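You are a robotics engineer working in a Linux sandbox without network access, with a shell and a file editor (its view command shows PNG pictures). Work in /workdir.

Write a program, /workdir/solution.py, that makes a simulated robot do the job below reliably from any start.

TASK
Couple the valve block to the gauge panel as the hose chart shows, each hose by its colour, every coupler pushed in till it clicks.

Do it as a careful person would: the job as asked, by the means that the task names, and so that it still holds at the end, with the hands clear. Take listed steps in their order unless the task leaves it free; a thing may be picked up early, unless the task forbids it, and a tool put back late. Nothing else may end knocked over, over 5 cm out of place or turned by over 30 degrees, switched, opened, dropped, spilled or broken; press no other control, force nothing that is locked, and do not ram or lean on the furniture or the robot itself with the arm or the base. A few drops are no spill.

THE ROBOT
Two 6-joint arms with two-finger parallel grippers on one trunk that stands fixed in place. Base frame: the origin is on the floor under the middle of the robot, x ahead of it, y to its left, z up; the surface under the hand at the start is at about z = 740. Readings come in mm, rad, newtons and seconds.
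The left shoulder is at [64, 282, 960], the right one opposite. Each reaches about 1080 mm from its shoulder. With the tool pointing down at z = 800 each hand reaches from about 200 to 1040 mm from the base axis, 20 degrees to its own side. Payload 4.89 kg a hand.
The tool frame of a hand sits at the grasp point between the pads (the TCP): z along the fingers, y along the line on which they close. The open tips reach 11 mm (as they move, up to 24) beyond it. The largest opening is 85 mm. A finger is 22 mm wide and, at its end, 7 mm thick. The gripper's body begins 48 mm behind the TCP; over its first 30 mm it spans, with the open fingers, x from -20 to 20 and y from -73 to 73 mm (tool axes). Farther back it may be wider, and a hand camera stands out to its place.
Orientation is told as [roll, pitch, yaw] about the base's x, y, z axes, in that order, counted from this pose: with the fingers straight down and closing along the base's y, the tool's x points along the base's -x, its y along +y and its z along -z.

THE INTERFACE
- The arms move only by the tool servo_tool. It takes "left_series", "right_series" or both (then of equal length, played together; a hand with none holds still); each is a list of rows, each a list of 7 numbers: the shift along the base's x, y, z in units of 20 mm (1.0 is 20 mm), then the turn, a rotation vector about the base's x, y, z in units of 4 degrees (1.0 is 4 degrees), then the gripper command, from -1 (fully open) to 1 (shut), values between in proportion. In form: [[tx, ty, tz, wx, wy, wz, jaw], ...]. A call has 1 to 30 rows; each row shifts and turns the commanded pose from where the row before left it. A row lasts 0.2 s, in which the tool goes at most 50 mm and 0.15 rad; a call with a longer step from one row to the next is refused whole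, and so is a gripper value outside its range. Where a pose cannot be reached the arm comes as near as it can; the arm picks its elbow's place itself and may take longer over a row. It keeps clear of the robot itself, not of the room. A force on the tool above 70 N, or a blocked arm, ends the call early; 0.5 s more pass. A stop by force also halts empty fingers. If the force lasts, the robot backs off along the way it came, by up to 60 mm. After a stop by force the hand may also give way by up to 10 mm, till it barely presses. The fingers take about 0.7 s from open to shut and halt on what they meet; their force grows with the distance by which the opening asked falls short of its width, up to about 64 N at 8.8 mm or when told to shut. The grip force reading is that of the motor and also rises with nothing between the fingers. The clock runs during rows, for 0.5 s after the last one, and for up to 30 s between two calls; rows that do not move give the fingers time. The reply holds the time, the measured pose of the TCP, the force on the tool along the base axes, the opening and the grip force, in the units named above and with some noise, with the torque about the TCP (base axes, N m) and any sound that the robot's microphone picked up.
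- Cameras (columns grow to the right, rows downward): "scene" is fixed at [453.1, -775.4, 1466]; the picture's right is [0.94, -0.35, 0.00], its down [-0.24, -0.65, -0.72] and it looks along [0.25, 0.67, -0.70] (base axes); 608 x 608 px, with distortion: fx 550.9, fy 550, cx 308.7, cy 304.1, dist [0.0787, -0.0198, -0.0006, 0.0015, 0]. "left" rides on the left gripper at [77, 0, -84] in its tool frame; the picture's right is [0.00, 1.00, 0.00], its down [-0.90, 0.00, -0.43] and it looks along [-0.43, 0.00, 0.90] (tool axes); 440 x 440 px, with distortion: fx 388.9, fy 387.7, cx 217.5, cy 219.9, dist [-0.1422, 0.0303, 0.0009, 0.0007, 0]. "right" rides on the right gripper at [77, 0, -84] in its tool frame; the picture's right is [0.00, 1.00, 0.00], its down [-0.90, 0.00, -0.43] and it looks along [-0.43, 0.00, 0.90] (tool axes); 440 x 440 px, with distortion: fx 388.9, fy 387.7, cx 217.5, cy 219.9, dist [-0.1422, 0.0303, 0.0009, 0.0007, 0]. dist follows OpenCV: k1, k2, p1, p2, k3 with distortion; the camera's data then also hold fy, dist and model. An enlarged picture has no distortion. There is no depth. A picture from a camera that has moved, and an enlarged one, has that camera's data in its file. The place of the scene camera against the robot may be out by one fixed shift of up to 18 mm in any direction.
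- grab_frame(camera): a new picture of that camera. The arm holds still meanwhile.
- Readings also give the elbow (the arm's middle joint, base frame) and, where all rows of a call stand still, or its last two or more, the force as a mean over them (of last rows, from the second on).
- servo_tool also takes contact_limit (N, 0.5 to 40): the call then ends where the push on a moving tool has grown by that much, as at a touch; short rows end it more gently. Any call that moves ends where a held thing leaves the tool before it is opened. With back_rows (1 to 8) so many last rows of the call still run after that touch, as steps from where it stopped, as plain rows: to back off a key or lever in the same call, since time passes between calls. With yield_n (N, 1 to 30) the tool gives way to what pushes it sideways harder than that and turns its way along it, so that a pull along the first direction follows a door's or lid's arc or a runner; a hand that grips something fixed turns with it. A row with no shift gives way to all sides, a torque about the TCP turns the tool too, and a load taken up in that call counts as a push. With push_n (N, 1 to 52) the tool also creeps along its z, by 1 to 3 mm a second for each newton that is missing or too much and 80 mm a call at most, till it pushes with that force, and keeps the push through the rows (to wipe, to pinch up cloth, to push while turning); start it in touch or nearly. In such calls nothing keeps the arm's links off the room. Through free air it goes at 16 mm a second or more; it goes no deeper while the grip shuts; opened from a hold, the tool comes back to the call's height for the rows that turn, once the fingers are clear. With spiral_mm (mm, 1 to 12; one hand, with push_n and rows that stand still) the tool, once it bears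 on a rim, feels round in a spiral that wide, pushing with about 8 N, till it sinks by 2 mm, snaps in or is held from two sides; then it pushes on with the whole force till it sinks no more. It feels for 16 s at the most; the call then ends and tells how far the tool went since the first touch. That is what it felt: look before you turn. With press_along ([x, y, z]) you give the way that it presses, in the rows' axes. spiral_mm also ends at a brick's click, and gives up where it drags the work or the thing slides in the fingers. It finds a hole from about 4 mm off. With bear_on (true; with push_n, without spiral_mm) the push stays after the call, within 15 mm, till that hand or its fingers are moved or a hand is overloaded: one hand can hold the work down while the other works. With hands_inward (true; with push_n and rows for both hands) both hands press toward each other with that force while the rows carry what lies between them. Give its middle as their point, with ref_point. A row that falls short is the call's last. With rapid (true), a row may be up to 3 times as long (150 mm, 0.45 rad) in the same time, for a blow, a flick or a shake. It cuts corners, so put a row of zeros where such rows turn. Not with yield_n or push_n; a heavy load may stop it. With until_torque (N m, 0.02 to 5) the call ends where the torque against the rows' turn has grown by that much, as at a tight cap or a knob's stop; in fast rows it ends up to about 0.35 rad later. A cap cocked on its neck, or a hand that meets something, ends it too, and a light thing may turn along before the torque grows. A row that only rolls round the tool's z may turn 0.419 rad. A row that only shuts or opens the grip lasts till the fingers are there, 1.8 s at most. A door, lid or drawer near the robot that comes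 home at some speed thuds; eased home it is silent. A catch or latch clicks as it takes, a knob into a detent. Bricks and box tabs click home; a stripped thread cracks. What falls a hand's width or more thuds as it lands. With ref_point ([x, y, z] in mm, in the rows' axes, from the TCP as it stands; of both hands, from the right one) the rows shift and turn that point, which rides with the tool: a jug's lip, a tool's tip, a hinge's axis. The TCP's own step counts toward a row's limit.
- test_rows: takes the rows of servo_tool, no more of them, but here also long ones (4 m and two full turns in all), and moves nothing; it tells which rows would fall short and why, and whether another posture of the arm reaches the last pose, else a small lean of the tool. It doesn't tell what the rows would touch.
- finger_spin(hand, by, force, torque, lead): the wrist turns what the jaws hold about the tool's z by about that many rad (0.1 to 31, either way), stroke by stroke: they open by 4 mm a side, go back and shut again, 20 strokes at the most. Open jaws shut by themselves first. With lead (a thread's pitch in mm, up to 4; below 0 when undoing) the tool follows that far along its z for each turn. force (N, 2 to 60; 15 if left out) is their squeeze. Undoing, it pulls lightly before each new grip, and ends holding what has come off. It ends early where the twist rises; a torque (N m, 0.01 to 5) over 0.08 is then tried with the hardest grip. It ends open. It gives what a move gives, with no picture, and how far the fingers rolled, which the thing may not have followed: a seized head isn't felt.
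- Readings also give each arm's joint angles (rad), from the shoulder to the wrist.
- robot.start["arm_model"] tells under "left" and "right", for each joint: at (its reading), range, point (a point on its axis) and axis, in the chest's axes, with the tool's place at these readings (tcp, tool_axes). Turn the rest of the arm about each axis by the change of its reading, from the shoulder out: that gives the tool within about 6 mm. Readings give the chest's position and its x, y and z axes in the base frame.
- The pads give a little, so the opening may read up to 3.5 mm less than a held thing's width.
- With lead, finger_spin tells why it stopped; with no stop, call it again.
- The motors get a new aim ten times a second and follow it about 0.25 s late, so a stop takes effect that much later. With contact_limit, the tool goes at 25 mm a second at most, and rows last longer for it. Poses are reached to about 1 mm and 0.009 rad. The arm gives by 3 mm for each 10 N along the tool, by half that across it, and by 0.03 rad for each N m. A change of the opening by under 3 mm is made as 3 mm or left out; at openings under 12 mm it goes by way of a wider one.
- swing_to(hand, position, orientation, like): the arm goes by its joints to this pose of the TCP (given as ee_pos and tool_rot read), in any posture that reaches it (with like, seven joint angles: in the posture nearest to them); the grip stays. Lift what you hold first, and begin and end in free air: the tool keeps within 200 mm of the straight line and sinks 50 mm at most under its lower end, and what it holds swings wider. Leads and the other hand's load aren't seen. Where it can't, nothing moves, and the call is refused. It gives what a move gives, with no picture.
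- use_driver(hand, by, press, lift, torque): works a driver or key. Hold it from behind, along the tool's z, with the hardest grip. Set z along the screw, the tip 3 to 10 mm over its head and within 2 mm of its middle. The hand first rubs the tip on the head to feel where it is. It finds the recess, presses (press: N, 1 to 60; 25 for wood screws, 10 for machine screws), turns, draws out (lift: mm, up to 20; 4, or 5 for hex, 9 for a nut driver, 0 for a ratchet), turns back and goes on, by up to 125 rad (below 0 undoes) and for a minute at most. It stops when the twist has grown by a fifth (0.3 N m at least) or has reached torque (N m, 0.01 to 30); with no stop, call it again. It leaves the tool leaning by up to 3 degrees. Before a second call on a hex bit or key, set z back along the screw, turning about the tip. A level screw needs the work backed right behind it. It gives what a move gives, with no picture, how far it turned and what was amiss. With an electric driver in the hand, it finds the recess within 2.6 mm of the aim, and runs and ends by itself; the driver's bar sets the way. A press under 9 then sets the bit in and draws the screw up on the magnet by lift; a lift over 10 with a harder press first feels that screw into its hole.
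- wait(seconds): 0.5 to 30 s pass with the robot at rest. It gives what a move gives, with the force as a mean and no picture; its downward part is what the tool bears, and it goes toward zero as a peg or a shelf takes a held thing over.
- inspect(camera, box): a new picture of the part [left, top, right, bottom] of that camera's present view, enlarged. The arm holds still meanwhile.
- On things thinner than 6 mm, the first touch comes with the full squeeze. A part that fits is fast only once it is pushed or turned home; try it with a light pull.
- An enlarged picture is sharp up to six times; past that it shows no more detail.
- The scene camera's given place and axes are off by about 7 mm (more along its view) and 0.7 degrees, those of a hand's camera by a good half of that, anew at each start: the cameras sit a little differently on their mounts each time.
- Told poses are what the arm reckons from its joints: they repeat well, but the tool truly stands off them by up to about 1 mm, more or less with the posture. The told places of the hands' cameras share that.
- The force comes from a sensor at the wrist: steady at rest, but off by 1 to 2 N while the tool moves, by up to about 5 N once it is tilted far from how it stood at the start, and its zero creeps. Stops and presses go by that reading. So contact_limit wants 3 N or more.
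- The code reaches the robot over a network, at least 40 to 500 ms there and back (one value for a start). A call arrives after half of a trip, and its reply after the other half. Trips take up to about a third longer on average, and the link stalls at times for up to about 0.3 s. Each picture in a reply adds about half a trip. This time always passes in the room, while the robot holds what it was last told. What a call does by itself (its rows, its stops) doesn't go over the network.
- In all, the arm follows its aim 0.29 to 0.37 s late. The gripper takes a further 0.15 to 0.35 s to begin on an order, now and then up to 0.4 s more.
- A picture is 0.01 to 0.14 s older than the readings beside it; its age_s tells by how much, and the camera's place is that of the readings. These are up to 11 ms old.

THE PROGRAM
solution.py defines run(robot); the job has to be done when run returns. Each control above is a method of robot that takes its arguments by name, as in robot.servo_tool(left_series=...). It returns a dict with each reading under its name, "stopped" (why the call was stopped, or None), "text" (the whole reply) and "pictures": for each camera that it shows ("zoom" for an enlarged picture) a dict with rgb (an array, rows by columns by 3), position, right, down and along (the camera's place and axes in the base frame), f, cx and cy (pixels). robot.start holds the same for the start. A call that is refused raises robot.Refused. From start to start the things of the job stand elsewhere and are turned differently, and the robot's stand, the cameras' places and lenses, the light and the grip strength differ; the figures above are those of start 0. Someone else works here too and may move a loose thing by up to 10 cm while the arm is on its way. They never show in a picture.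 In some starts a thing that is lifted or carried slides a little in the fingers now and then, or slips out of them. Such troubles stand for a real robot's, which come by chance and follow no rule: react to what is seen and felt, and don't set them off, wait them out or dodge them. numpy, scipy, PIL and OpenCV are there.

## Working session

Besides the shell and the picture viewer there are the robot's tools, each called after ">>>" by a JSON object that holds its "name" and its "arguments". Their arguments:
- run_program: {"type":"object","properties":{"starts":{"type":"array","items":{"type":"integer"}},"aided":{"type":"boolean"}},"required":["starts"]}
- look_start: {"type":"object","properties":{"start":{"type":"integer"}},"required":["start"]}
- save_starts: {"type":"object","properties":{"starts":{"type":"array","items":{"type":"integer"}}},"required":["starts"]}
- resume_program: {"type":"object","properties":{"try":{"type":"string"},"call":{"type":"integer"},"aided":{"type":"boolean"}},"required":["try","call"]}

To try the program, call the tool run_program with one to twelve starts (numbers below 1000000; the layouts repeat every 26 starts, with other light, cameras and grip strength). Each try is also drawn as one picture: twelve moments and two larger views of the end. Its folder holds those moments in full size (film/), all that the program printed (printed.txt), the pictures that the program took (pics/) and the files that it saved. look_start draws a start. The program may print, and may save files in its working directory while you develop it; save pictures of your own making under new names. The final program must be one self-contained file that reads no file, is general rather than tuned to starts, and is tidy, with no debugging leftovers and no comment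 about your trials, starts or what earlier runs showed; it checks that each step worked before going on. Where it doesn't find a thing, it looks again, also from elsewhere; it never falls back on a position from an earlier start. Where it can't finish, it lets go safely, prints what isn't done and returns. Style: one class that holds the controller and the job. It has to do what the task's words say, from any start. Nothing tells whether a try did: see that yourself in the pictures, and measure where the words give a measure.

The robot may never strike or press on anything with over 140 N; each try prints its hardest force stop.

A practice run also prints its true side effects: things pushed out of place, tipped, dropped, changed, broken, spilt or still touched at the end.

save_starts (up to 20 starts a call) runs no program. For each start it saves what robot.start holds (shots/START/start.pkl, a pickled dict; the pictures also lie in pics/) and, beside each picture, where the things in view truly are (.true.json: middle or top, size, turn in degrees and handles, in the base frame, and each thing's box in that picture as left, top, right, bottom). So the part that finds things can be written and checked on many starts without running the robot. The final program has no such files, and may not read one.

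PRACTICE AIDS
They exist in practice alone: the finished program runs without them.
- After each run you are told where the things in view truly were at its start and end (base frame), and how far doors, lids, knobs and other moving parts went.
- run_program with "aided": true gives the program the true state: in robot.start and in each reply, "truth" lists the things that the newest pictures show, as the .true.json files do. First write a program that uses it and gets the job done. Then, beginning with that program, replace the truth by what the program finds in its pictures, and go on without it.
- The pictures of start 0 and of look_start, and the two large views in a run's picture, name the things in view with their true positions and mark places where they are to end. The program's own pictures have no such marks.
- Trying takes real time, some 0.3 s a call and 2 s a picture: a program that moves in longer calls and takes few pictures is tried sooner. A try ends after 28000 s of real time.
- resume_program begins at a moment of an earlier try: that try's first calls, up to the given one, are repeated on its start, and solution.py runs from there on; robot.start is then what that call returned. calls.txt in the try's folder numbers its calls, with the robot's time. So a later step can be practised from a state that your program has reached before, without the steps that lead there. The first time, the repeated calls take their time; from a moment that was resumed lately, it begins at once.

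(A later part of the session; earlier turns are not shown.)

```bash
cd /workdir && wc -l core.py dev.py && sed -n 1,400p core.py
```

```text
 1459 core.py
   93 dev.py
 1552 total
"""Couple the valve block to the gauge panel as the hose chart shows.

Lengths are in mm, angles in degrees, forces in N.  A hand's attitude is a yaw about the
vertical, a pitch that swings the fingers toward the side of the hand camera, and seldom a roll.
"""
import itertools
from collections import Counter

import cv2
import numpy as np
from scipy.ndimage import map_coordinates
from scipy.optimize import least_squares
from scipy.spatial.transform import Rotation

HANDS = ("left", "right")
OTHER, SIDE = {"left": "right", "right": "left"}, {"left": 1, "right": -1}
UP = np.array([0.0, 0.0, 1.0])

# Hue range of each hose colour; black is told by its darkness.
HUES = {"red": (-25, 12), "orange": (12, 35), "yellow": (35, 70), "green": (85, 170), "blue": (195, 255)}
COLOURS = (*HUES, "black")
BLACK = COLOURS.index("black")

# The rig, from the middle of the valve ports at bench level: x away from the robot, y to its left.
PORT_NAMES = ("PTABRL", "123456")
VALVE, GAUGE = 0, 1
ROW_X, ROW_PITCH, ROW_TOP = (0.0, 138.0), (46.0, 54.0), (42.0, 34.0)
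LABEL_SIZE, LABEL_X, PORT_RISE = 26.5, -29.0, 14.0
BENCH_X, BENCH_Y = (-165.0, 520.0), 640.0
# Fixed things as x from, x to, half width, height at the front, height at the back.
VALVE_BLOCK = ((-46, 20, 138, 42, 42), (-11, 11, 126, 56, 56), (-30, 2, 166, 32, 32))
GAUGE_PANEL = ((90, 160, 162, 34, 34), (127, 149, 146, 48, 48), (160, 262, 162, 40, 100), (188, 232, 192, 32, 32))
CHART, BACK_WALL = ((275, 520, 400, 10, 420),), ((520, 900, 900, 500, 500),)
FIXTURES = VALVE_BLOCK + GAUGE_PANEL + CHART + BACK_WALL
CHART_FACE = ((280, 520, 420, 0, 280),)
LOOPS = ((-30, 170, 150, 250, 250),)    # where the coupled hoses stand
LITTER = ((*BENCH_X, BENCH_Y, 30, 30),)  # where the loose ones lie

# A hose has a coupler at each end: steel nose, coloured sleeve, steel ferrule.
NOSE, SLEEVE, FERRULE, RADIUS = 13.0, 28.0, 15.0, 8.0
HANG = 460.0                            # how far below the hand the other end of a hoisted hose hangs
SPAN = 220.0                            # how far apart two hands carry the ends of a hose
HOISTED, CARRIED = 620.0, 310.0         # heights of a hand that hoists a hose, and of one over the coupled hoses

# Cells of a bench map hold the number of a colour, or one of these.
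BARE, UNSEEN = -1, -2

# Points of a hand in its tool frame.
CAMERA, CAMERA_TILT = np.array([77.0, 0.0, -84.0]), 25.5
HEEL = np.array([-11.0, 0.0, 24.0])     # fingertip corner that touches the bench
TOE = np.array([11.0, 0.0, 24.0])       # fingertip corner that pushes a standing coupler home
GRIP = np.array([-6.5, 0.0, 18.6])      # point between the pads that lies on a held coupler's axis
GRIP_BEHIND = 4.5                       # how far that point is behind the middle of the sleeve
LEAN = 57.0                             # how far a hand leans back over a hose that it is free to take as it likes
LEAST_LEAN = (20.0, 50.0)               # the lean that it needs for a valve port and for a gauge port
TWISTS = (-20.0, -70.0, 40.0)           # yaws of the left hand in its tries to present the hanging end of a hose
# A coupler may take a hose down with it, and then does not click.  Each try at a port therefore comes down on
# another line (ahead and to the left of the port), and may push harder.
DETOURS = ((0, 0), (20, 16), (20, -16), (-20, -16), (-20, 16), (26, 0))
PUSHES = (39.0, 41.0, 46.0, 52.0)
OPEN, AJAR, NARROW = 85.0, 28.0, 21.0
STIFFNESS = 2.0                         # N for each mm that a pushing hand is held back


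class Trouble(Exception):
    """A step did not work out."""


class HoseJob:
    """Controller of the two arms and the job of coupling the hoses."""

    def __init__(self, robot):
        self.robot = robot
        self.state = dict(robot.start)
        self.sounds = []
        self.opening = dict.fromkeys(HANDS, OPEN)
        self.mount = {hand: np.zeros(6) for hand in HANDS}
        self.tint = {hand: np.ones(3) for hand in HANDS}
        self.arms = {hand: self.measure_arm(hand) for hand in HANDS}
        self.rig = {}
        self.origin = np.array([720.0, 0.0, 740.0])
        self.rig_axes = np.eye(3)
        self.outline = self.hull_points(AJAR)
        self.chart = {}         # colour -> its gauge port and its valve port
        self.side = {}          # colour -> 1 if the hose lies on the left, -1 on the right
        self.standing = {}      # port -> colour of the coupler that stands in it
        self.clicked = set()
        self.balks = Counter()  # port -> how often a coupler would not go into it
        self.awkward = []       # places where a coupler could not be taken
        # What each hand holds: the coupler's colour, the hand's lean against it, its nose in the tool frame,
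        # whether the grip is still trusted, and how often the hose has been hoisted by it.
        self.held = dict.fromkeys(HANDS)
        self.parked = set()
        self.busy = "right"     # the hand that moved last
        self.snagged = set()    # hands that may have a hose hooked on them

    # ------------------------------------------------------------------ geometry

    @staticmethod
    def turn(axis, angle):
        return Rotation.from_euler(axis, angle, degrees=True).as_matrix()

    @staticmethod
    def attitude(yaw, pitch, roll=0.0):
        """Tool axes as columns."""
        angles = np.radians([yaw, pitch, roll])
        (cy, cp, cr), (sy, sp, sr) = np.cos(angles), np.sin(angles)
        return np.array([[cy, -sy * cr, sy * sr], [sy, cy * cr, -cy * sr], [0, sr, cr]]) @ [[-cp, 0, -sp], [0, 1, 0], [sp, 0, -cp]]

    @staticmethod
    def wrap(angle):
        return (angle + 180.0) % 360.0 - 180.0

    def to_base(self, points):
        return np.asarray(points, float) @ self.rig_axes.T + self.origin

    def to_rig(self, points):
        return (np.asarray(points, float) - self.origin) @ self.rig_axes

    @staticmethod
    def label_place(row, column):
        return np.array([ROW_X[row] + LABEL_X, (2.5 - column) * ROW_PITCH[row], ROW_TOP[row]])

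    def port_place(self, port, hand=None):
        """Middle of a port's mouth; with a hand, as that arm reckons it."""
        local = self.label_place(*port) + [-LABEL_X, 0.0, PORT_RISE]
        if hand is None:
            return self.to_base(local)
        return self.rig[hand][:3] + self.turn("z", self.rig[hand][3]) @ local

    # ------------------------------------------------------------------ reach and clearance

    def measure_arm(self, hand):
        model = self.state["arm_model"][hand]
        points = np.array(model["point"]) + self.state["chest position"]
        across = np.array(model["axis"][1])
        planar = points - np.outer(points @ across, across)
        hand_link = np.linalg.norm(points[6] - points[5] - (points[6] - points[5]) @ np.array(model["axis"][6])
                                   * np.array(model["axis"][6]))
        wrist = points[5] + np.array(model["axis"][5]) * ((points[6] - points[5]) @ np.array(model["axis"][5]))
        return {"base": points[0], "offset": (points[5] - points[0]) @ across, "link": hand_link,
                "tool": np.linalg.norm(np.array(model["tcp"]) + self.state["chest position"] - wrist),
                "span": np.linalg.norm(planar[3] - planar[1]) + np.linalg.norm(planar[4] - planar[3])}

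    def heading(self, hand, place):
        away = np.asarray(place) - self.arms[hand]["base"]
        return np.degrees(np.arctan2(away[1], away[0]))

    def unwind(self, hand, place, yaw):
        """The turn of that yaw which the wrist can take at this place."""
        heading = self.heading(hand, place)
        return heading + self.wrap(yaw - heading)

    def posture(self, hand, place, axes):
        """Spare reach of the arm, twist of its last joint, and the places of its two wrist housings."""
        arm = self.arms[hand]
        wrist = place - arm["tool"] * axes[:, 2]
        away = wrist - arm["base"]
        swing = np.arctan2(away[1], away[0]) - np.arcsin(arm["offset"] / max(np.hypot(*away[:2]), 200.0))
        ahead = np.array([np.cos(swing), np.sin(swing), 0.0])
        x, y, z = axes[:, 2]
        link = np.array([-z * ahead[0], -z * ahead[1], x * ahead[0] + y * ahead[1]])
        link /= max(np.linalg.norm(link), 1e-6)
        joint = wrist - arm["link"] * link
        spare = arm["span"] - np.hypot((joint - arm["base"]) @ ahead, joint[2] - arm["base"][2])
        twist = np.degrees(np.arctan2(link @ axes[:, 1], -link @ axes[:, 0]))
        return spare, twist, np.array([wrist, joint])

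    def reaches(self, hand, place, *angles, margin=16.0):
        spare, twist, _ = self.posture(hand, place, self.attitude(*angles))
        return spare > margin and abs(twist) < 160.0 and abs(self.wrap(angles[0] - self.heading(hand, place))) < 160.0

    @staticmethod
    def hand_parts(opening):
        """Corners of the convex parts of a hand, in its tool frame: fingers first."""
        inner = opening / 2
        tip = 24.0 - 13.0 * (opening / OPEN) ** 2.5
        parts = []
        for side in (-1, 1):
            pad = itertools.product((-11, 11), (inner, inner + 7), (tip, tip - 38))
            back = itertools.product((-11, 11), (inner + 7, inner + 12), (tip - 6, tip - 38))
            link = [*itertools.product((-15, 15), (inner + 2, inner + 32), (tip - 42,)),
                    *itertools.product((-19, 19), (10, 66 + opening / 12), (-62, -82))]
            parts += [np.array(list(part), float) * [1, side, 1] for part in (pad, back, link)]
        ring = [(39 * np.cos(a), 39 * np.sin(a)) for a in np.arange(8) * np.pi / 4]
        parts.append(np.array([(x, y, z) for x, y in ring for z in (-100, -150, -200)]))
        parts.append(np.array(list(itertools.product((-54, -30), (-20, 20), (-84, -120))), float))
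        parts.append(np.array([(x, y, z) for x, z in ((65, -97), (88, -83), (98, -104), (76, -115))
                               for y in (-15, 15)], float))
        return parts

    def hull_points(self, opening):
        """Points that outline a hand."""
        points = [(a + b) / 2 for part in self.hand_parts(opening)
                  for a, b in itertools.combinations_with_replacement(part, 2)]
        return np.unique(np.round(points), axis=0)

    def gap_to(self, fixtures, points):
        """Distance of each point from these fixtures and from the standing couplers."""
        x, y, z = self.to_rig(points).T
        gap = np.full(len(x), 1e3)
        for x0, x1, half, front, back in fixtures:
            top = np.interp(x, (x0, x1), (front, back))
            slope = np.hypot(1.0, (back - front) / (x1 - x0))
            outside = np.stack([np.maximum(x0 - x, x - x1), np.abs(y) - half, (z - top) / slope])
            gap = np.minimum(gap, np.linalg.norm(np.maximum(outside, 0), axis=0) + np.minimum(outside.max(0), 0))
        for port in self.standing:
            px, py, pz = self.to_rig(self.port_place(port))
            gap = np.minimum(gap, np.maximum(np.hypot(x - px, y - py) - RADIUS, z - pz - SLEEVE - FERRULE - 5))
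        return gap

    def clearance(self, hand, place, *angles, fixtures=FIXTURES):
        axes = self.attitude(*angles)
        housings = self.posture(hand, place, axes)[2]
        return min(self.gap_to(fixtures, place + self.outline @ axes.T).min(), self.gap_to(fixtures, housings).min() - 70.0)

    def hands_by_distance(self, place):
        return sorted(HANDS, key=lambda hand: np.linalg.norm(place - self.arms[hand]["base"]))

    # ------------------------------------------------------------------ arm control

    def note(self, reply):
        self.state.update(reply)
        if reply.get("heard"):
            self.sounds.append(str(reply["heard"]))
        return reply

    def pose(self, hand):
        axes = Rotation.from_euler("xyz", self.state[hand + "_tool_rot"]).as_matrix() @ self.attitude(0, 0)
        return np.array(self.state[hand + "_ee_pos"], float), axes

    def angles(self, hand):
        place, axes = self.pose(hand)
        yaw = np.degrees(np.arctan2(-axes[0, 1], axes[1, 1]))
        return self.unwind(hand, place, yaw), np.degrees(np.arctan2(axes[2, 0], -axes[2, 2]))

    def point(self, hand, local):
        place, axes = self.pose(hand)
        return place + axes @ local

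    def force(self, hand):
        return np.array(self.state[hand + "_ft_force"], float)

    def row(self, hand, shift=(0, 0, 0), turn=(0, 0, 0)):
        jaw = float(np.clip(1 - 2 * self.opening[hand] / OPEN, -1, 1))
        return [float(v) / 20 for v in shift] + [float(np.degrees(v)) / 4 for v in turn] + [jaw]

    def play(self, series, **options):
        """Run the rows given for each hand; tells whether they all ran."""
        count = max(len(rows) for rows in series.values())
        series = {hand: rows + [self.row(hand)] * (count - len(rows)) for hand, rows in series.items()}
        for first in range(0, count, 30):
            part = {hand + "_series": rows[first:first + 30] for hand, rows in series.items()}
            reply = self.note(self.robot.servo_tool(**part, **options))
            if reply["stopped"] or "out of reach" in reply["text"]:
                return False
        return True

    def rows_through(self, hand, poses, speed, least=1):
        """Rows through poses (place, yaw, pitch and maybe roll), drawn in toward the arm's base where they are too far."""
        place, axes = self.pose(hand)
        last = np.r_[place, self.angles(hand), np.degrees(np.arcsin(axes[2, 1]))]
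        rows = []
        for goal, yaw, *tilts in poses:
            goal = np.r_[goal, self.unwind(hand, goal, yaw), tilts, 0.0][:6]
            change = goal - last
            count = max(least, int(np.ceil(max(np.linalg.norm(change[:3]) / speed, np.linalg.norm(change[3:]) / 7.5))))
            for step in range(1, count + 1):
                now = last + change * step / count
                next_place, next_axes = now[:3], self.attitude(*now[3:])
                for _ in range(4):
                    lack = 6.0 - self.posture(hand, next_place, next_axes)[0]
                    inward = (self.arms[hand]["base"] - next_place) * [1, 1, 0]
                    next_place = next_place + max(lack, 0.0) * inward / np.linalg.norm(inward)
                turn = Rotation.from_matrix(next_axes @ axes.T).as_rotvec()
                parts = int(np.ceil(max(np.linalg.norm(next_place - place) / 49, np.linalg.norm(turn) / 0.148, 0.1)))
                rows += [self.row(hand, (next_place - place) / parts, turn / parts)] * parts
                place, axes = next_place, next_axes
            last = goal
        return rows

    def follow(self, hand, poses, speed=45.0, rest=0, **options):
        return self.play({hand: self.rows_through(hand, poses, speed) + [self.row(hand)] * rest}, **options)

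    def go(self, hand, place, yaw, pitch, **options):
        return self.follow(hand, [(place, yaw, pitch)], **options)

    def shift(self, hand, by, speed=10.0, rest=0, **options):
        """Move the commanded place, whatever the tool is bearing on."""
        count = max(1, int(np.ceil(np.linalg.norm(by) / speed)))
        return self.play({hand: [self.row(hand, np.asarray(by) / count)] * count + [self.row(hand)] * rest}, **options)

    def pause(self, seconds):
        self.note(self.robot.wait(seconds=seconds))

    def set_jaws(self, hand, opening):
        self.opening[hand] = opening
        self.play({hand: [self.row(hand)]})
        return self.state[hand + "_width"]

    def at_height(self, place, height):
        return np.r_[place[:2], self.origin[2] + height]

    def move(self, hand, poses, speed=45.0, rest=0, **options):
        self.drive({hand: self.rows_through(hand, poses, speed) + [self.row(hand)] * rest}, **options)

    def move_together(self, poses):
        """Take each of these hands to its pose, all in step."""
        count = max(len(self.rows_through(hand, [pose], 22.0)) for hand, pose in poses.items())
        self.drive({hand: self.rows_through(hand, [pose], 22.0, count) for hand, pose in poses.items()})

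    def drive(self, series, **options):
        """Run rows that should meet nothing; gently, once a hand has been held up."""
        if self.snagged.intersection(series):
            options.setdefault("contact_limit", 18.0)
        if not self.play(series, **options):
            self.snagged.update(hand for hand in series if not self.held[hand] or self.holds_sleeve(hand))
            raise Trouble(f"the {' and the '.join(series)} arm could not go on")

    def rise(self, hand, height):
        """Go straight up; among the hoses with care, stepping aside where one catches on the hand."""
        place, angles = self.pose(hand)[0], self.angles(hand)
        _, y, z = self.to_rig(place)
        if z > height - 25.0:
            return
        if abs(y) > 330.0 or not (self.standing or self.held[hand]):
            return self.move(hand, [(self.at_height(place, height), *angles)])
        for aside in ((0, 0, 0), (70, 0, 0), (-70, 0, 0), (0, 90, 0), (0, -90, 0)):
            foot = place + self.turn("z", angles[0]) @ aside
            if any(aside):
                here = self.pose(hand)[0]
                slack = max(self.to_rig(here)[2] - 90.0, z)
                self.follow(hand, [(self.at_height(spot, slack), *angles) for spot in (here, foot)], contact_limit=12.0)
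            if self.go(hand, self.at_height(foot, height), *angles, contact_limit=12.0):
                return
            self.snagged.add(hand)
            if not self.state["stopped"]:
                break
        raise Trouble(f"the {hand} hand is caught")

    def travel(self, hand, place, yaw, pitch):
        """Take an empty hand to a pose by way of the free air over the bench and the hoses."""
        self.take_over(hand)
        start, height = self.pose(hand)[0], 340.0 if self.standing else 200.0
        near = np.linalg.norm(place - start) < 160.0 and np.hypot(*self.wrap(np.subtract(self.angles(hand), (yaw, pitch)))) < 60.0
        if near and self.to_rig([start, place])[:, 2].min() > 150.0:
            return self.move(hand, [(place, yaw, pitch)])
        self.rise(hand, height)
        self.move(hand, [(self.at_height(place, max(height, self.to_rig(place)[2])), yaw, pitch), (place, yaw, pitch)])

    def park(self, hand):
        if hand not in self.parked:
            self.rise(hand, 340.0)
            self.move(hand, [(np.array([480.0, SIDE[hand] * 560.0, self.origin[2] + 340.0]), 0.0, 0.0)])
            self.parked.add(hand)
            self.snagged.discard(hand)

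    def take_over(self, hand):
        """Get the other arm out of the way, unless it holds a hose."""
        if not self.held[OTHER[hand]]:
            self.park(OTHER[hand])
        self.parked.discard(hand)
        self.busy = hand

    # ------------------------------------------------------------------ cameras

    def picture(self, hand, around=None, span=90.0):
        """A picture of a hand camera; around a place, an enlarged one about span wide."""
        if around is None:
            shot = self.note(self.robot.grab_frame(camera=hand))["pictures"][hand]
        else:
            whole = around[0]
            middle = self.project(whole, around[1])[0]
            half = np.clip(span / 2 * whole["K"][0, 0] / np.linalg.norm(around[1] - whole["origin"]), 40, 200)
            middle = np.clip(middle, half, whole["rgb"].shape[0] - half)
            box = [int(v) for v in np.r_[middle - half, middle + half]]
            shot = self.note(self.robot.inspect(camera=hand, box=box))["pictures"]["zoom"]
        view = {"hand": hand, "rgb": shot["rgb"].astype(np.float32), "tool": self.pose(hand),
                "opening": self.state[hand + "_width"], "lens": np.array(shot.get("dist", np.zeros(5)), float),
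                "K": np.array([[shot["f"], 0, shot["cx"]], [0, shot.get("fy", shot["f"]), shot["cy"]], [0, 0, 1.0]]),
                "told": (np.array(shot["position"], float), np.array([shot["right"], shot["down"], shot["along"]]))}
        return self.mounted(view, self.mount[hand])

    @staticmethod
    def mounted(view, mount):
        """The view with its camera's place and axes corrected for the way it sits on its mount."""
        origin, axes = view["told"]
        axes = Rotation.from_rotvec(mount[3:], degrees=True).as_matrix() @ axes
        return {**view, "origin": origin - mount[:3] @ axes, "axes": axes}

    @staticmethod
    def project(view, points):
        local = (np.reshape(points, (-1, 3)) - view["origin"]) @ view["axes"].T
        x, y = np.clip(local[:, :2] / np.maximum(local[:, 2:], 1.0), -1.5, 1.5).T
        k1, k2, p1, p2, k3 = view["lens"]
        r2 = x * x + y * y
        scale = 1 + r2 * (k1 + r2 * (k2 + r2 * k3))
        bent = np.c_[x * scale + 2 * p1 * x * y + p2 * (r2 + 2 * x * x), y * scale + p1 * (r2 + 2 * y * y) + 2 * p2 * x * y]
        return bent * np.diag(view["K"])[:2] + view["K"][:2, 2]
```

```bash
cd /workdir && sed -n 400,780p core.py
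```

```text
    @staticmethod
    def straighten(view, pixels):
        """Pixels as directions in the camera's axes, with a depth of one."""
        flat = cv2.undistortPointsIter(np.asarray(pixels, float).reshape(-1, 1, 2), view["K"], view["lens"],
                                       None, None, (cv2.TERM_CRITERIA_COUNT, 20, 0)).reshape(-1, 2)
        return np.c_[flat, np.ones(len(flat))]

    @staticmethod
    def on_level(view, directions, level):
        rays = directions @ view["axes"]
        return view["origin"] + rays * ((level - view["origin"][2]) / np.minimum(rays[:, 2], -1e-3))[:, None]

    def vantage(self, hand, target, distance, yaw, pitch=CAMERA_TILT, aside=0.0):
        """A pose in reach that has the camera look at the target, as near to this attitude as may be."""
        heading = self.heading(hand, target)
        off = self.wrap(yaw - heading)
        for cut, share in sorted(itertools.product(range(0, 65, 5), (1.0, 0.75, 0.5, 0.25, 0.0)),
                                 key=lambda c: c[0] + 0.2 * abs(off) * (1 - c[1])):
            axes = self.attitude(heading + off * share, pitch - cut)
            sight = self.attitude(heading + off * share, pitch - cut - CAMERA_TILT)[:, 2]
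            place = target - distance * sight - axes @ CAMERA + aside * axes[:, 1]
            place[2] = max(place[2], self.origin[2] + 170.0)
            if pitch - cut > -45 and self.reaches(hand, place, heading + off * share, pitch - cut):
                return place, heading + off * share, pitch - cut
        return None

    def look(self, hand, target, distance, yaw, pitch=CAMERA_TILT, aside=0.0):
        pose = self.vantage(hand, target, distance, yaw, pitch, aside)
        if pose is None:
            return None
        self.opening[hand] = OPEN
        self.travel(hand, *pose)
        return self.picture(hand)

    def unhidden(self, view):
        """Pixels that the hand's own fingers leave free."""
        free = np.ones(view["rgb"].shape[:2], np.uint8)
        place, axes = view["tool"]
        for part in self.hand_parts(view["opening"])[:6]:
            corners = self.project(view, place + part @ axes.T)
            cv2.fillConvexPoly(free, cv2.convexHull(np.round(corners).astype(np.int32)), 0)
        size = int(view["K"][0, 0] / 40) | 1
        return cv2.erode(free, np.ones((size, size), np.uint8)) > 0

    def facing(self, view, fixtures, margin=3.0):
        """Pixels whose line of sight meets one of these fixtures."""
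        size = len(view["rgb"])
        grid = np.mgrid[:size:2, :size:2][::-1]
        rays = self.straighten(view, grid.reshape(2, -1).T) @ view["axes"] @ self.rig_axes
        hit = np.zeros(len(rays), bool)
        for x0, x1, half, front, back in fixtures:
            slope = (back - front) / (x1 - x0)
            normals = np.array([(-1, 0, 0), (1, 0, 0), (0, -1, 0), (0, 1, 0), (0, 0, -1), (-slope, 0, 1)])
            room = np.array([-x0, x1, half, half, 0, front - slope * x0]) + margin - normals @ self.to_rig(view["origin"])
            rate = rays @ normals.T + 1e-9
            hit |= np.where(rate < 0, room / rate, 0).max(1) < np.where(rate > 0, room / rate, np.inf).min(1)
        return hit.reshape(grid.shape[1:]).repeat(2, 0).repeat(2, 1)[:size, :size]

    def sample(self, view, image, points, outside):
        """Values of an image at the pixels where a view shows these points."""
        u, v = np.round(self.project(view, points)).astype(int).T
        inside = (np.minimum(u, v) >= 0) & (np.maximum(u, v) < len(image))
        return np.where(inside, image[v * inside, u * inside], outside).reshape(np.shape(points)[:-1])

    def paint(self, view, distance, darkness=0.47):
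        """For things at about this distance: each pixel's hose colour or BARE, and its light.

        The light is the logarithm of the whiteness against the bench around: high on steel, low on any sleeve.
        """
        scale = view["K"][0, 0] / distance
        rgb = cv2.GaussianBlur(view["rgb"], (0, 0), max(0.6, 0.3 * scale)) / self.tint[view["hand"]].astype(np.float32)
        hue, saturation, value = cv2.split(cv2.cvtColor(rgb / 255, cv2.COLOR_RGB2HSV))
        hue, white = np.where(hue > 300, hue - 360, hue), rgb.min(2) / 255
        small = cv2.resize(white, None, fx=0.25, fy=0.25, interpolation=cv2.INTER_AREA)
        ground = cv2.resize(cv2.morphologyEx(small, cv2.MORPH_CLOSE, self.disc(11 * scale)), value.shape[::-1])
        painted = np.full(value.shape, BARE, np.int8)
        painted[(value < darkness * ground) & (saturation < 0.3)] = BLACK
        for number, (low, high) in enumerate(HUES.values()):
            painted[(hue >= low) & (hue < high) & (saturation > 0.3) & (saturation * value > 0.045)] = number
        return painted, np.log(np.clip(white / np.maximum(ground, 0.004), 0.15, 1.27))

    @staticmethod
    def disc(width):
        return cv2.getStructuringElement(cv2.MORPH_ELLIPSE, (int(width) | 1, int(width) | 1))

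    # ------------------------------------------------------------------ finding the rig

    def find_labels(self, view):
        """Corners of the white port labels in a view, as directions."""
        white = cv2.GaussianBlur(view["rgb"].min(2), (0, 0), 0.7)
        bright = (white > 0.6 * np.percentile(white, 90)).astype(np.uint8)
        labels = []
        for contour in cv2.findContours(bright, cv2.RETR_LIST, cv2.CHAIN_APPROX_NONE)[0]:
            if cv2.contourArea(contour, True) > -120:
                continue
            hull = cv2.convexHull(contour)
            quad = cv2.approxPolyDP(hull, 0.04 * cv2.arcLength(hull, True), True).reshape(-1, 2).astype(float)
            if len(quad) != 4 or quad.min() < 5 or quad.max() > len(white) - 6:
                continue
            flat = self.on_level(view, self.straighten(view, quad), self.origin[2] + np.mean(ROW_TOP))
            if np.abs(np.linalg.norm(flat - np.roll(flat, 1, 0), axis=1) - LABEL_SIZE).max() > 6:
                continue
            edges = [self.fit_edge(view, white, quad[i], quad[(i + 1) % 4], quad.mean(0)) for i in range(4)]
            if all(edge is not None for edge in edges):
                corners = np.cross(np.roll(edges, 1, 0), edges)
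                labels.append(corners / corners[:, 2:])
        return labels

    def fit_edge(self, view, white, start, end, inside):
        """The straight edge of a label between two rough corners, as a line in the camera's axes."""
        normal = np.array([end[1] - start[1], start[0] - end[0]]) / np.linalg.norm(end - start)
        normal *= np.sign(normal @ (start - inside))
        steps = np.arange(-1.5, 4.01, 0.25)
        feet = start + np.linspace(0.15, 0.85, 12)[:, None] * (end - start)
        probes = feet[:, None] + steps[:, None] * normal
        fall = -np.diff(map_coordinates(white, [probes[..., 1], probes[..., 0]], order=3), axis=1)
        if fall.max(1).min() <= 0:
            return None
        fall = np.maximum(fall - 0.5 * fall.max(1, keepdims=True), 0)
        points = self.straighten(view, feet + (fall @ (steps[1:] - 0.125) / fall.sum(1))[:, None] * normal)[:, :2]
        _, spread, directions = np.linalg.svd(points - points.mean(0))
        if spread[1] / np.sqrt(len(points)) * view["K"][0, 0] > 0.3:
            return None
        return np.r_[directions[1], -directions[1] @ points.mean(0)]

    def name_labels(self, view, labels):
        """Match labels to the rig's pattern: pairs of port and corners, and the rig's place and yaw."""
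        ports = list(itertools.product((VALVE, GAUGE), range(6)))
        pattern = np.array([self.label_place(*port) for port in ports])
        seen = np.array([self.on_level(view, corners, self.origin[2] + np.mean(ROW_TOP)).mean(0) for corners in labels])
        best, best_score = ([], None), 0.0
        for yaw in range(-12, 13, 2):
            turned = pattern @ self.turn("z", yaw).T
            for centre, anchor in itertools.product(seen, turned):
                miss = np.linalg.norm((seen[:, None] - (turned + centre - anchor))[..., :2], axis=2)
                score = np.maximum(1 - (miss.min(1) / 11) ** 2, 0).sum()
                if score > best_score:
                    pairs = [(ports[m.argmin()], corners) for m, corners in zip(miss, labels) if m.min() < 11]
                    best, best_score = (pairs, np.r_[(centre - anchor)[:2], self.origin[2], yaw]), score
        return best

    def find_rig(self):
        """Find the two blocks roughly, by their labels."""
        for y, x in itertools.product((0.0, -150.0, 150.0, -300.0, 300.0), (0.0, 100.0, -100.0)):
            hand = "right" if y <= 0 else "left"
            view = self.look(hand, np.array([760.0 + x, y - 30.0, self.origin[2]]), 440.0, 0.0, 5.0)
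            pairs, rig = self.name_labels(view, self.find_labels(view)) if view else ([], None)
            if len(pairs) >= 8:
                self.origin, self.rig_axes = rig[:3], self.turn("z", rig[3])
                return
        raise Trouble("the valve block and the gauge panel were not found")

    def calibrate(self, hand):
        """Fit the camera's mount and the rig's place to the labels, seen from several sides."""
        target = self.to_base([45.0, 0.0, 40.0])
        heading = self.heading(hand, target)
        sightings, views = [], 0
        for yaw, pitch, distance in ((0, 15, 320), (65, 10, 320), (65, -20, 280), (0, -25, 280), (-65, -20, 280),
                                     (-65, 10, 320), (-30, 0, 360), (30, 0, 360), (0, -10, 400)):
            if views >= 6:
                break
            view = self.look(hand, target, distance, heading + yaw, pitch)
            found = 0
            for corners in self.find_labels(view) if view else []:
                for port in itertools.product((VALVE, GAUGE), range(6)):
                    flat = self.to_rig(self.on_level(view, corners, self.origin[2] + ROW_TOP[port[0]]))
                    if np.linalg.norm(flat.mean(0) - self.label_place(*port)) < 20:
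                        signs = np.sign(flat - flat.mean(0)) * [1, 1, 0]
                        sightings.append((view, corners, self.label_place(*port) + signs * LABEL_SIZE / 2))
                        found += 1
            views += found >= 3
        if views < 4:
            raise Trouble(f"the {hand} camera saw too few labels")

        def misses(x):
            turn = self.turn("z", x[9])
            out = []
            for view, corners, model in sightings:
                view = self.mounted(view, x[:6])
                local = (model @ turn.T + x[6:9] - view["origin"]) @ view["axes"].T
                out.append((local[:, :2] / local[:, 2:] - corners[:, :2]).ravel() * view["K"][0, 0])
            return np.concatenate(out)

        yaw = np.degrees(np.arctan2(self.rig_axes[1, 0], self.rig_axes[0, 0]))
        fit = least_squares(misses, np.r_[np.zeros(6), self.origin, yaw], loss="cauchy", f_scale=0.6)
        if np.median(np.abs(fit.fun)) > 0.8:
            raise Trouble(f"the labels do not fit the {hand} camera's views")
        self.mount[hand], self.rig[hand] = fit.x[:6], fit.x[6:]
        rig = np.mean(list(self.rig.values()), axis=0)
        self.origin, self.rig_axes = rig[:3], self.turn("z", rig[3])
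        self.tint[hand] = self.bench_tint([sighting[0] for sighting in sightings[::4]])

    def bench_tint(self, views):
        """The colour cast of a camera, from the grey bench in front of the valve block."""
        spots = self.to_base(list(itertools.product(range(-150, -70, 10), range(-200, 201, 20), [0])))
        samples = []
        for view in views:
            u, v = np.round(self.project(view, spots)).astype(int).T
            inside = (np.minimum(u, v) >= 0) & (np.maximum(u, v) < len(view["rgb"]))
            samples.append(cv2.blur(view["rgb"], (5, 5))[v[inside], u[inside]])
        samples = np.concatenate(samples)
        return np.median(samples / samples.mean(1, keepdims=True), axis=0)

    # ------------------------------------------------------------------ reading the chart

    def read_chart(self):
        """Which two ports each colour joins, from the dots at the ends of the chart's lines."""
        for (distance, pitch), y in itertools.product(((540, -20), (620, -10), (460, -35)), (0, -130, 130)):
            view = self.look(HANDS[y < 0] if y else self.busy, self.to_base([400.0, y, 130.0]), distance, 0.0, pitch)
            rows = view and self.chart_rows(view, distance)
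            if rows:
                self.chart = {colour: ((GAUGE, rows[0].index(colour)), (VALVE, rows[1].index(colour)))
                              for colour in COLOURS}
                return
        raise Trouble("the hose chart could not be read")

    def chart_rows(self, view, distance):
        """The colours of the chart's upper and lower dots from left to right, or None."""
        on_chart, painted = self.unhidden(view) & self.facing(view, CHART_FACE), self.paint(view, distance, 0.6)[0]
        pixels = np.argwhere(on_chart & (painted != BARE))
        directions = self.straighten(view, pixels[:, ::-1])[:, :2]
        depths = {}
        for number, colour in enumerate(COLOURS):
            mask = (painted == number).astype(np.uint8)
            depth, pieces = cv2.distanceTransform(mask, cv2.DIST_L2, 5), cv2.connectedComponents(mask)[1]
            depths[colour] = cv2.GaussianBlur(depth * ~np.isin(pieces, pieces[depth > 10.0]), (0, 0), 1.0)[tuple(pixels.T)]
        dots = {}
        for colour in HUES:
            first = depths[colour].argmax()
            second = (depths[colour] * (np.abs(pixels[:, 0] - pixels[first, 0]) > 40)).argmax()
            dots[colour] = sorted((first, second), key=lambda dot: -pixels[dot, 0])
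        rows = []
        for row in (0, 1):
            found = {colour: dots[colour][row] for colour in HUES}
            off = np.abs(np.polyval(np.polyfit(*directions[list(found.values())].T, 1), directions[:, 0]) - directions[:, 1])
            found["black"] = (depths["black"] * (off < 0.01)).argmax()
            order = sorted(COLOURS, key=lambda colour: -directions[found[colour], 0])
            steps = -np.diff([directions[found[colour], 0] for colour in order])
            radii = [depths[colour][dot] for colour, dot in found.items()]
            if (off[list(found.values())].max() >= 0.01 or steps.min() < 0.65 * steps.max()
                    or min(radii) < max(0.55 * max(radii), 2.5)):
                return None
            rows.append(order)
        return rows

    # ------------------------------------------------------------------ finding couplers on the bench

    def top_view(self, view):
        """The painted view and its light as maps of the bench, one cell per mm."""
        painted, light = self.paint(view, view["origin"][2] - self.origin[2])
        painted = np.where(self.unhidden(view) & ~self.facing(view, FIXTURES), painted, UNSEEN)
        x, y = np.mgrid[BENCH_X[0]:BENCH_X[1], -BENCH_Y:BENCH_Y]
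        points = self.to_base(np.dstack([x, y, np.full(x.shape, RADIUS)]))
        return self.sample(view, painted, points, UNSEEN), self.sample(view, light, points, 0.0)

    def survey(self, strips):
        """Maps of the bench's colours and light, from views over these distances to the left of the rig."""
        plan = np.full((int(BENCH_X[1] - BENCH_X[0]), int(2 * BENCH_Y)), UNSEEN, np.int8)
        light, nearest = np.zeros(plan.shape), np.full(plan.shape, np.inf)
        for y in strips:
            view = self.look(HANDS[y < 0] if y else self.busy, self.to_base([20.0, y, 0.0]), 420.0, 0.0, 20.0)
            if view:
                (part, lit), off = self.top_view(view), np.abs(np.arange(-BENCH_Y, BENCH_Y) - y)
                better = (part != UNSEEN) & (off < nearest)
                plan, light, nearest = np.where(better, part, plan), np.where(better, lit, light), np.where(better, off, nearest)
        return plan, light

    @staticmethod
    def read_map(plan, points, outside=UNSEEN):
        """Cells of a bench map at points given in the rig's x and y."""
        cells = np.round(points[..., :2] - [BENCH_X[0], -BENCH_Y]).astype(int)
        inside = np.all((cells >= 0) & (cells < plan.shape), axis=-1)
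        return np.where(inside, plan[cells[..., 0] * inside, cells[..., 1] * inside], outside)

    def cells_beside(self, plan, coupler, backward, across):
        """Cells of a bench map in a grid that is laid out from the middle of a coupler."""
        grid = np.array(list(itertools.product(backward, across, [0.0])), float)
        return self.read_map(plan, self.to_rig(coupler["middle"] + grid @ self.turn("z", coupler["yaw"]).T))

    def crowding(self, plan, coupler):
        """The share of the room for the fingers that other things take up."""
        return np.mean(self.cells_beside(plan, coupler, range(-10, 25, 2), [*range(-22, -11, 2), *range(12, 23, 2)]) > BARE)

    def find_couplers(self, plan, light, colour):
        """Lying couplers of a colour on the bench maps, best first: middle of the sleeve, yaw, tilt and score."""
        own = plan == COLOURS.index(colour)
        if colour == "black":
            own |= (plan == BARE) & (light < np.log(0.63))
        spots = np.argwhere(cv2.blur(own.astype(np.float32), (13, 13))[::2, ::2] > 0.6) * 2.0 + [BENCH_X[0], -BENCH_Y]
        spots = spots[(spots[:, 0] > BENCH_X[0] + 6) & (spots[:, 0] < CHART[0][0])]
        yaws = np.tile(np.arange(0, 360, 7.5), len(spots))
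        spots = spots.repeat(48, 0)

        def patch(layer, backward, across):
            grid = np.array([complex(*cell) for cell in itertools.product(backward, across)])
            offsets = np.exp(1j * np.radians(yaws))[:, None] * grid
            return self.read_map(layer, spots[:, None] + np.dstack([offsets.real, offsets.imag]), 0)

        likely = patch(own, (-8, 8), (0,)).any(1) & ~patch(own, (-21, 21), (0,)).all(1)
        spots, yaws = spots[likely], yaws[likely]
        along, across, core = range(-12, 13, 4), range(-6, 7, 3), (-2, 0, 2)
        body = patch(own, along, across).mean(1)
        hose, beyond = (np.max([patch(own, stretch, (side,)).mean(1) for side in (-3, 0, 3)], axis=0)
                        for stretch in (range(33, 43, 3), range(-40, -30, 3)))
        flanks = np.sort([(patch(light, along, (11 * side,)) - patch(light, along, (6 * side,))).mean(1)
                          for side in (-1, 1)], axis=0)
        score = (7.4 * body + 2.9 * hose - 5.2 * beyond + 0.9 * flanks[0] + 2.8 * flanks[1] - 13.5
                 + 8.4 * patch(light, (-18, -21, -24), core).max(1) + 3.6 * patch(light, (18, 21, 24), core).mean(1)
                 - 4.3 * patch(light, along, across).max(1))
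        score[body < 0.65] = -np.inf
        found = []
        while score.size and score.max() > -2.5:
            best = score.argmax()
            found.append({"colour": colour, "middle": self.to_base([*spots[best], RADIUS]), "tilt": 0.0,
                          "yaw": self.wrap(yaws[best] + self.rig["right"][3]), "score": score[best]})
            offsets = (spots - spots[best]) @ self.turn("z", yaws[best])[:2, :2]
            score[(np.abs(offsets[:, 0]) < 26) & (np.abs(offsets[:, 1]) < 13)] = -np.inf
        return found

    def nose_axis(self, coupler):
        return self.attitude(coupler["yaw"], coupler["tilt"])[:, 0]

    def sleeve_gap(self, view, directions, middle, axes):
        """How far directions of a view pass outside the outline of a sleeve, in mm."""
        ring = np.linspace(0, 2 * np.pi, 24, endpoint=False)
        rims = np.array([(end, RADIUS * np.cos(a), RADIUS * np.sin(a)) for end in (-SLEEVE / 2, SLEEVE / 2) for a in ring])
        local = (middle + rims @ axes.T - view["origin"]) @ view["axes"].T
        flat = local[:, :2] / local[:, 2:]
        outline = flat[cv2.convexHull(flat.astype(np.float32), returnPoints=False).ravel()]
        edges = np.roll(outline, -1, 0) - outline
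        normals = edges[:, ::-1] * [1, -1] / np.linalg.norm(edges, axis=1, keepdims=True)
        return (directions[:, :2] @ normals.T - (outline * normals).sum(1)).max(1) * local[:, 2].mean()

    def sleeve_outline(self, view, coupler, distance):
        """Directions of a view that show an edge near the outline of a roughly placed sleeve."""
        scale, pose = view["K"][0, 0] / distance, (coupler["middle"], self.attitude(coupler["yaw"], coupler["tilt"]))
        painted, light = self.paint(view, distance)
        if coupler["colour"] == "black":    # a shadow can be as dark as this sleeve, but it has no sharp edge
            slope = np.dstack([cv2.Sobel(light, cv2.CV_32F, *order) for order in ((1, 0), (0, 1))]) * scale / 8
            edges = cv2.Canny(*cv2.split((1000 * slope).astype(np.int16)), 130, 260, L2gradient=True)
            rows, columns = np.nonzero((edges > 0) & self.unhidden(view))
            pixels, slope = np.c_[columns, rows][::2], slope[rows, columns][::2]
            brighter = pixels + scale * slope / np.linalg.norm(slope, axis=1, keepdims=True)
        else:
            mask = ((painted == COLOURS.index(coupler["colour"])) & self.unhidden(view)).astype(np.uint8)
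            for step, width in ((cv2.MORPH_CLOSE, 2.5), (cv2.MORPH_OPEN, 3.0)):
                mask = cv2.morphologyEx(mask, step, self.disc(width * scale))
            contours = cv2.findContours(mask, cv2.RETR_EXTERNAL, cv2.CHAIN_APPROX_NONE)[0]
            pixels, brighter = np.concatenate([np.zeros((0, 1, 2)), *contours])[::2], None
        if len(pixels) == 0:
            return np.zeros((0, 3))
        directions = self.straighten(view, pixels)
        gap = self.sleeve_gap(view, directions, *pose)
        outward = True if brighter is None else self.sleeve_gap(view, self.straighten(view, brighter), *pose) > gap + 0.7
        return directions[(np.abs(gap) < 7) & outward]

    def fit_sleeve(self, sightings):
        """A coupler's pose from the outline of its sleeve, or None; a single view leaves height and tilt as they are.

        Each sighting is a view and the coupler as it was roughly placed for that view.
        """
        outlines = []
        for view, coupler in sightings:
            distance = np.linalg.norm(coupler["middle"] - view["origin"])
            directions, scale = self.sleeve_outline(view, coupler, distance), view["K"][0, 0] / distance
            if len(directions) < 16 * scale:
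                return None
            outlines.append((view, directions, scale))
        rough = self.attitude(coupler["yaw"], coupler["tilt"])
        free = np.diag([1.0, 1.0, 1.0, 4.0, 4.0, 1.0])[[0, 1, 4, 5] if len(sightings) == 1 else slice(None)]

        def placed(change):
            *shift, tilt, slant, swell = change @ free
            return coupler["middle"] + shift, rough @ Rotation.from_rotvec([0.0, tilt, slant], degrees=True).as_matrix(), swell

        def misses(change):
            middle, axes, swell = placed(change)
            gaps = [self.sleeve_gap(view, directions, middle, axes) - swell for view, directions, _ in outlines]
            return np.r_[np.concatenate(gaps), (change @ free)[3] / 30, 3 * swell]
```

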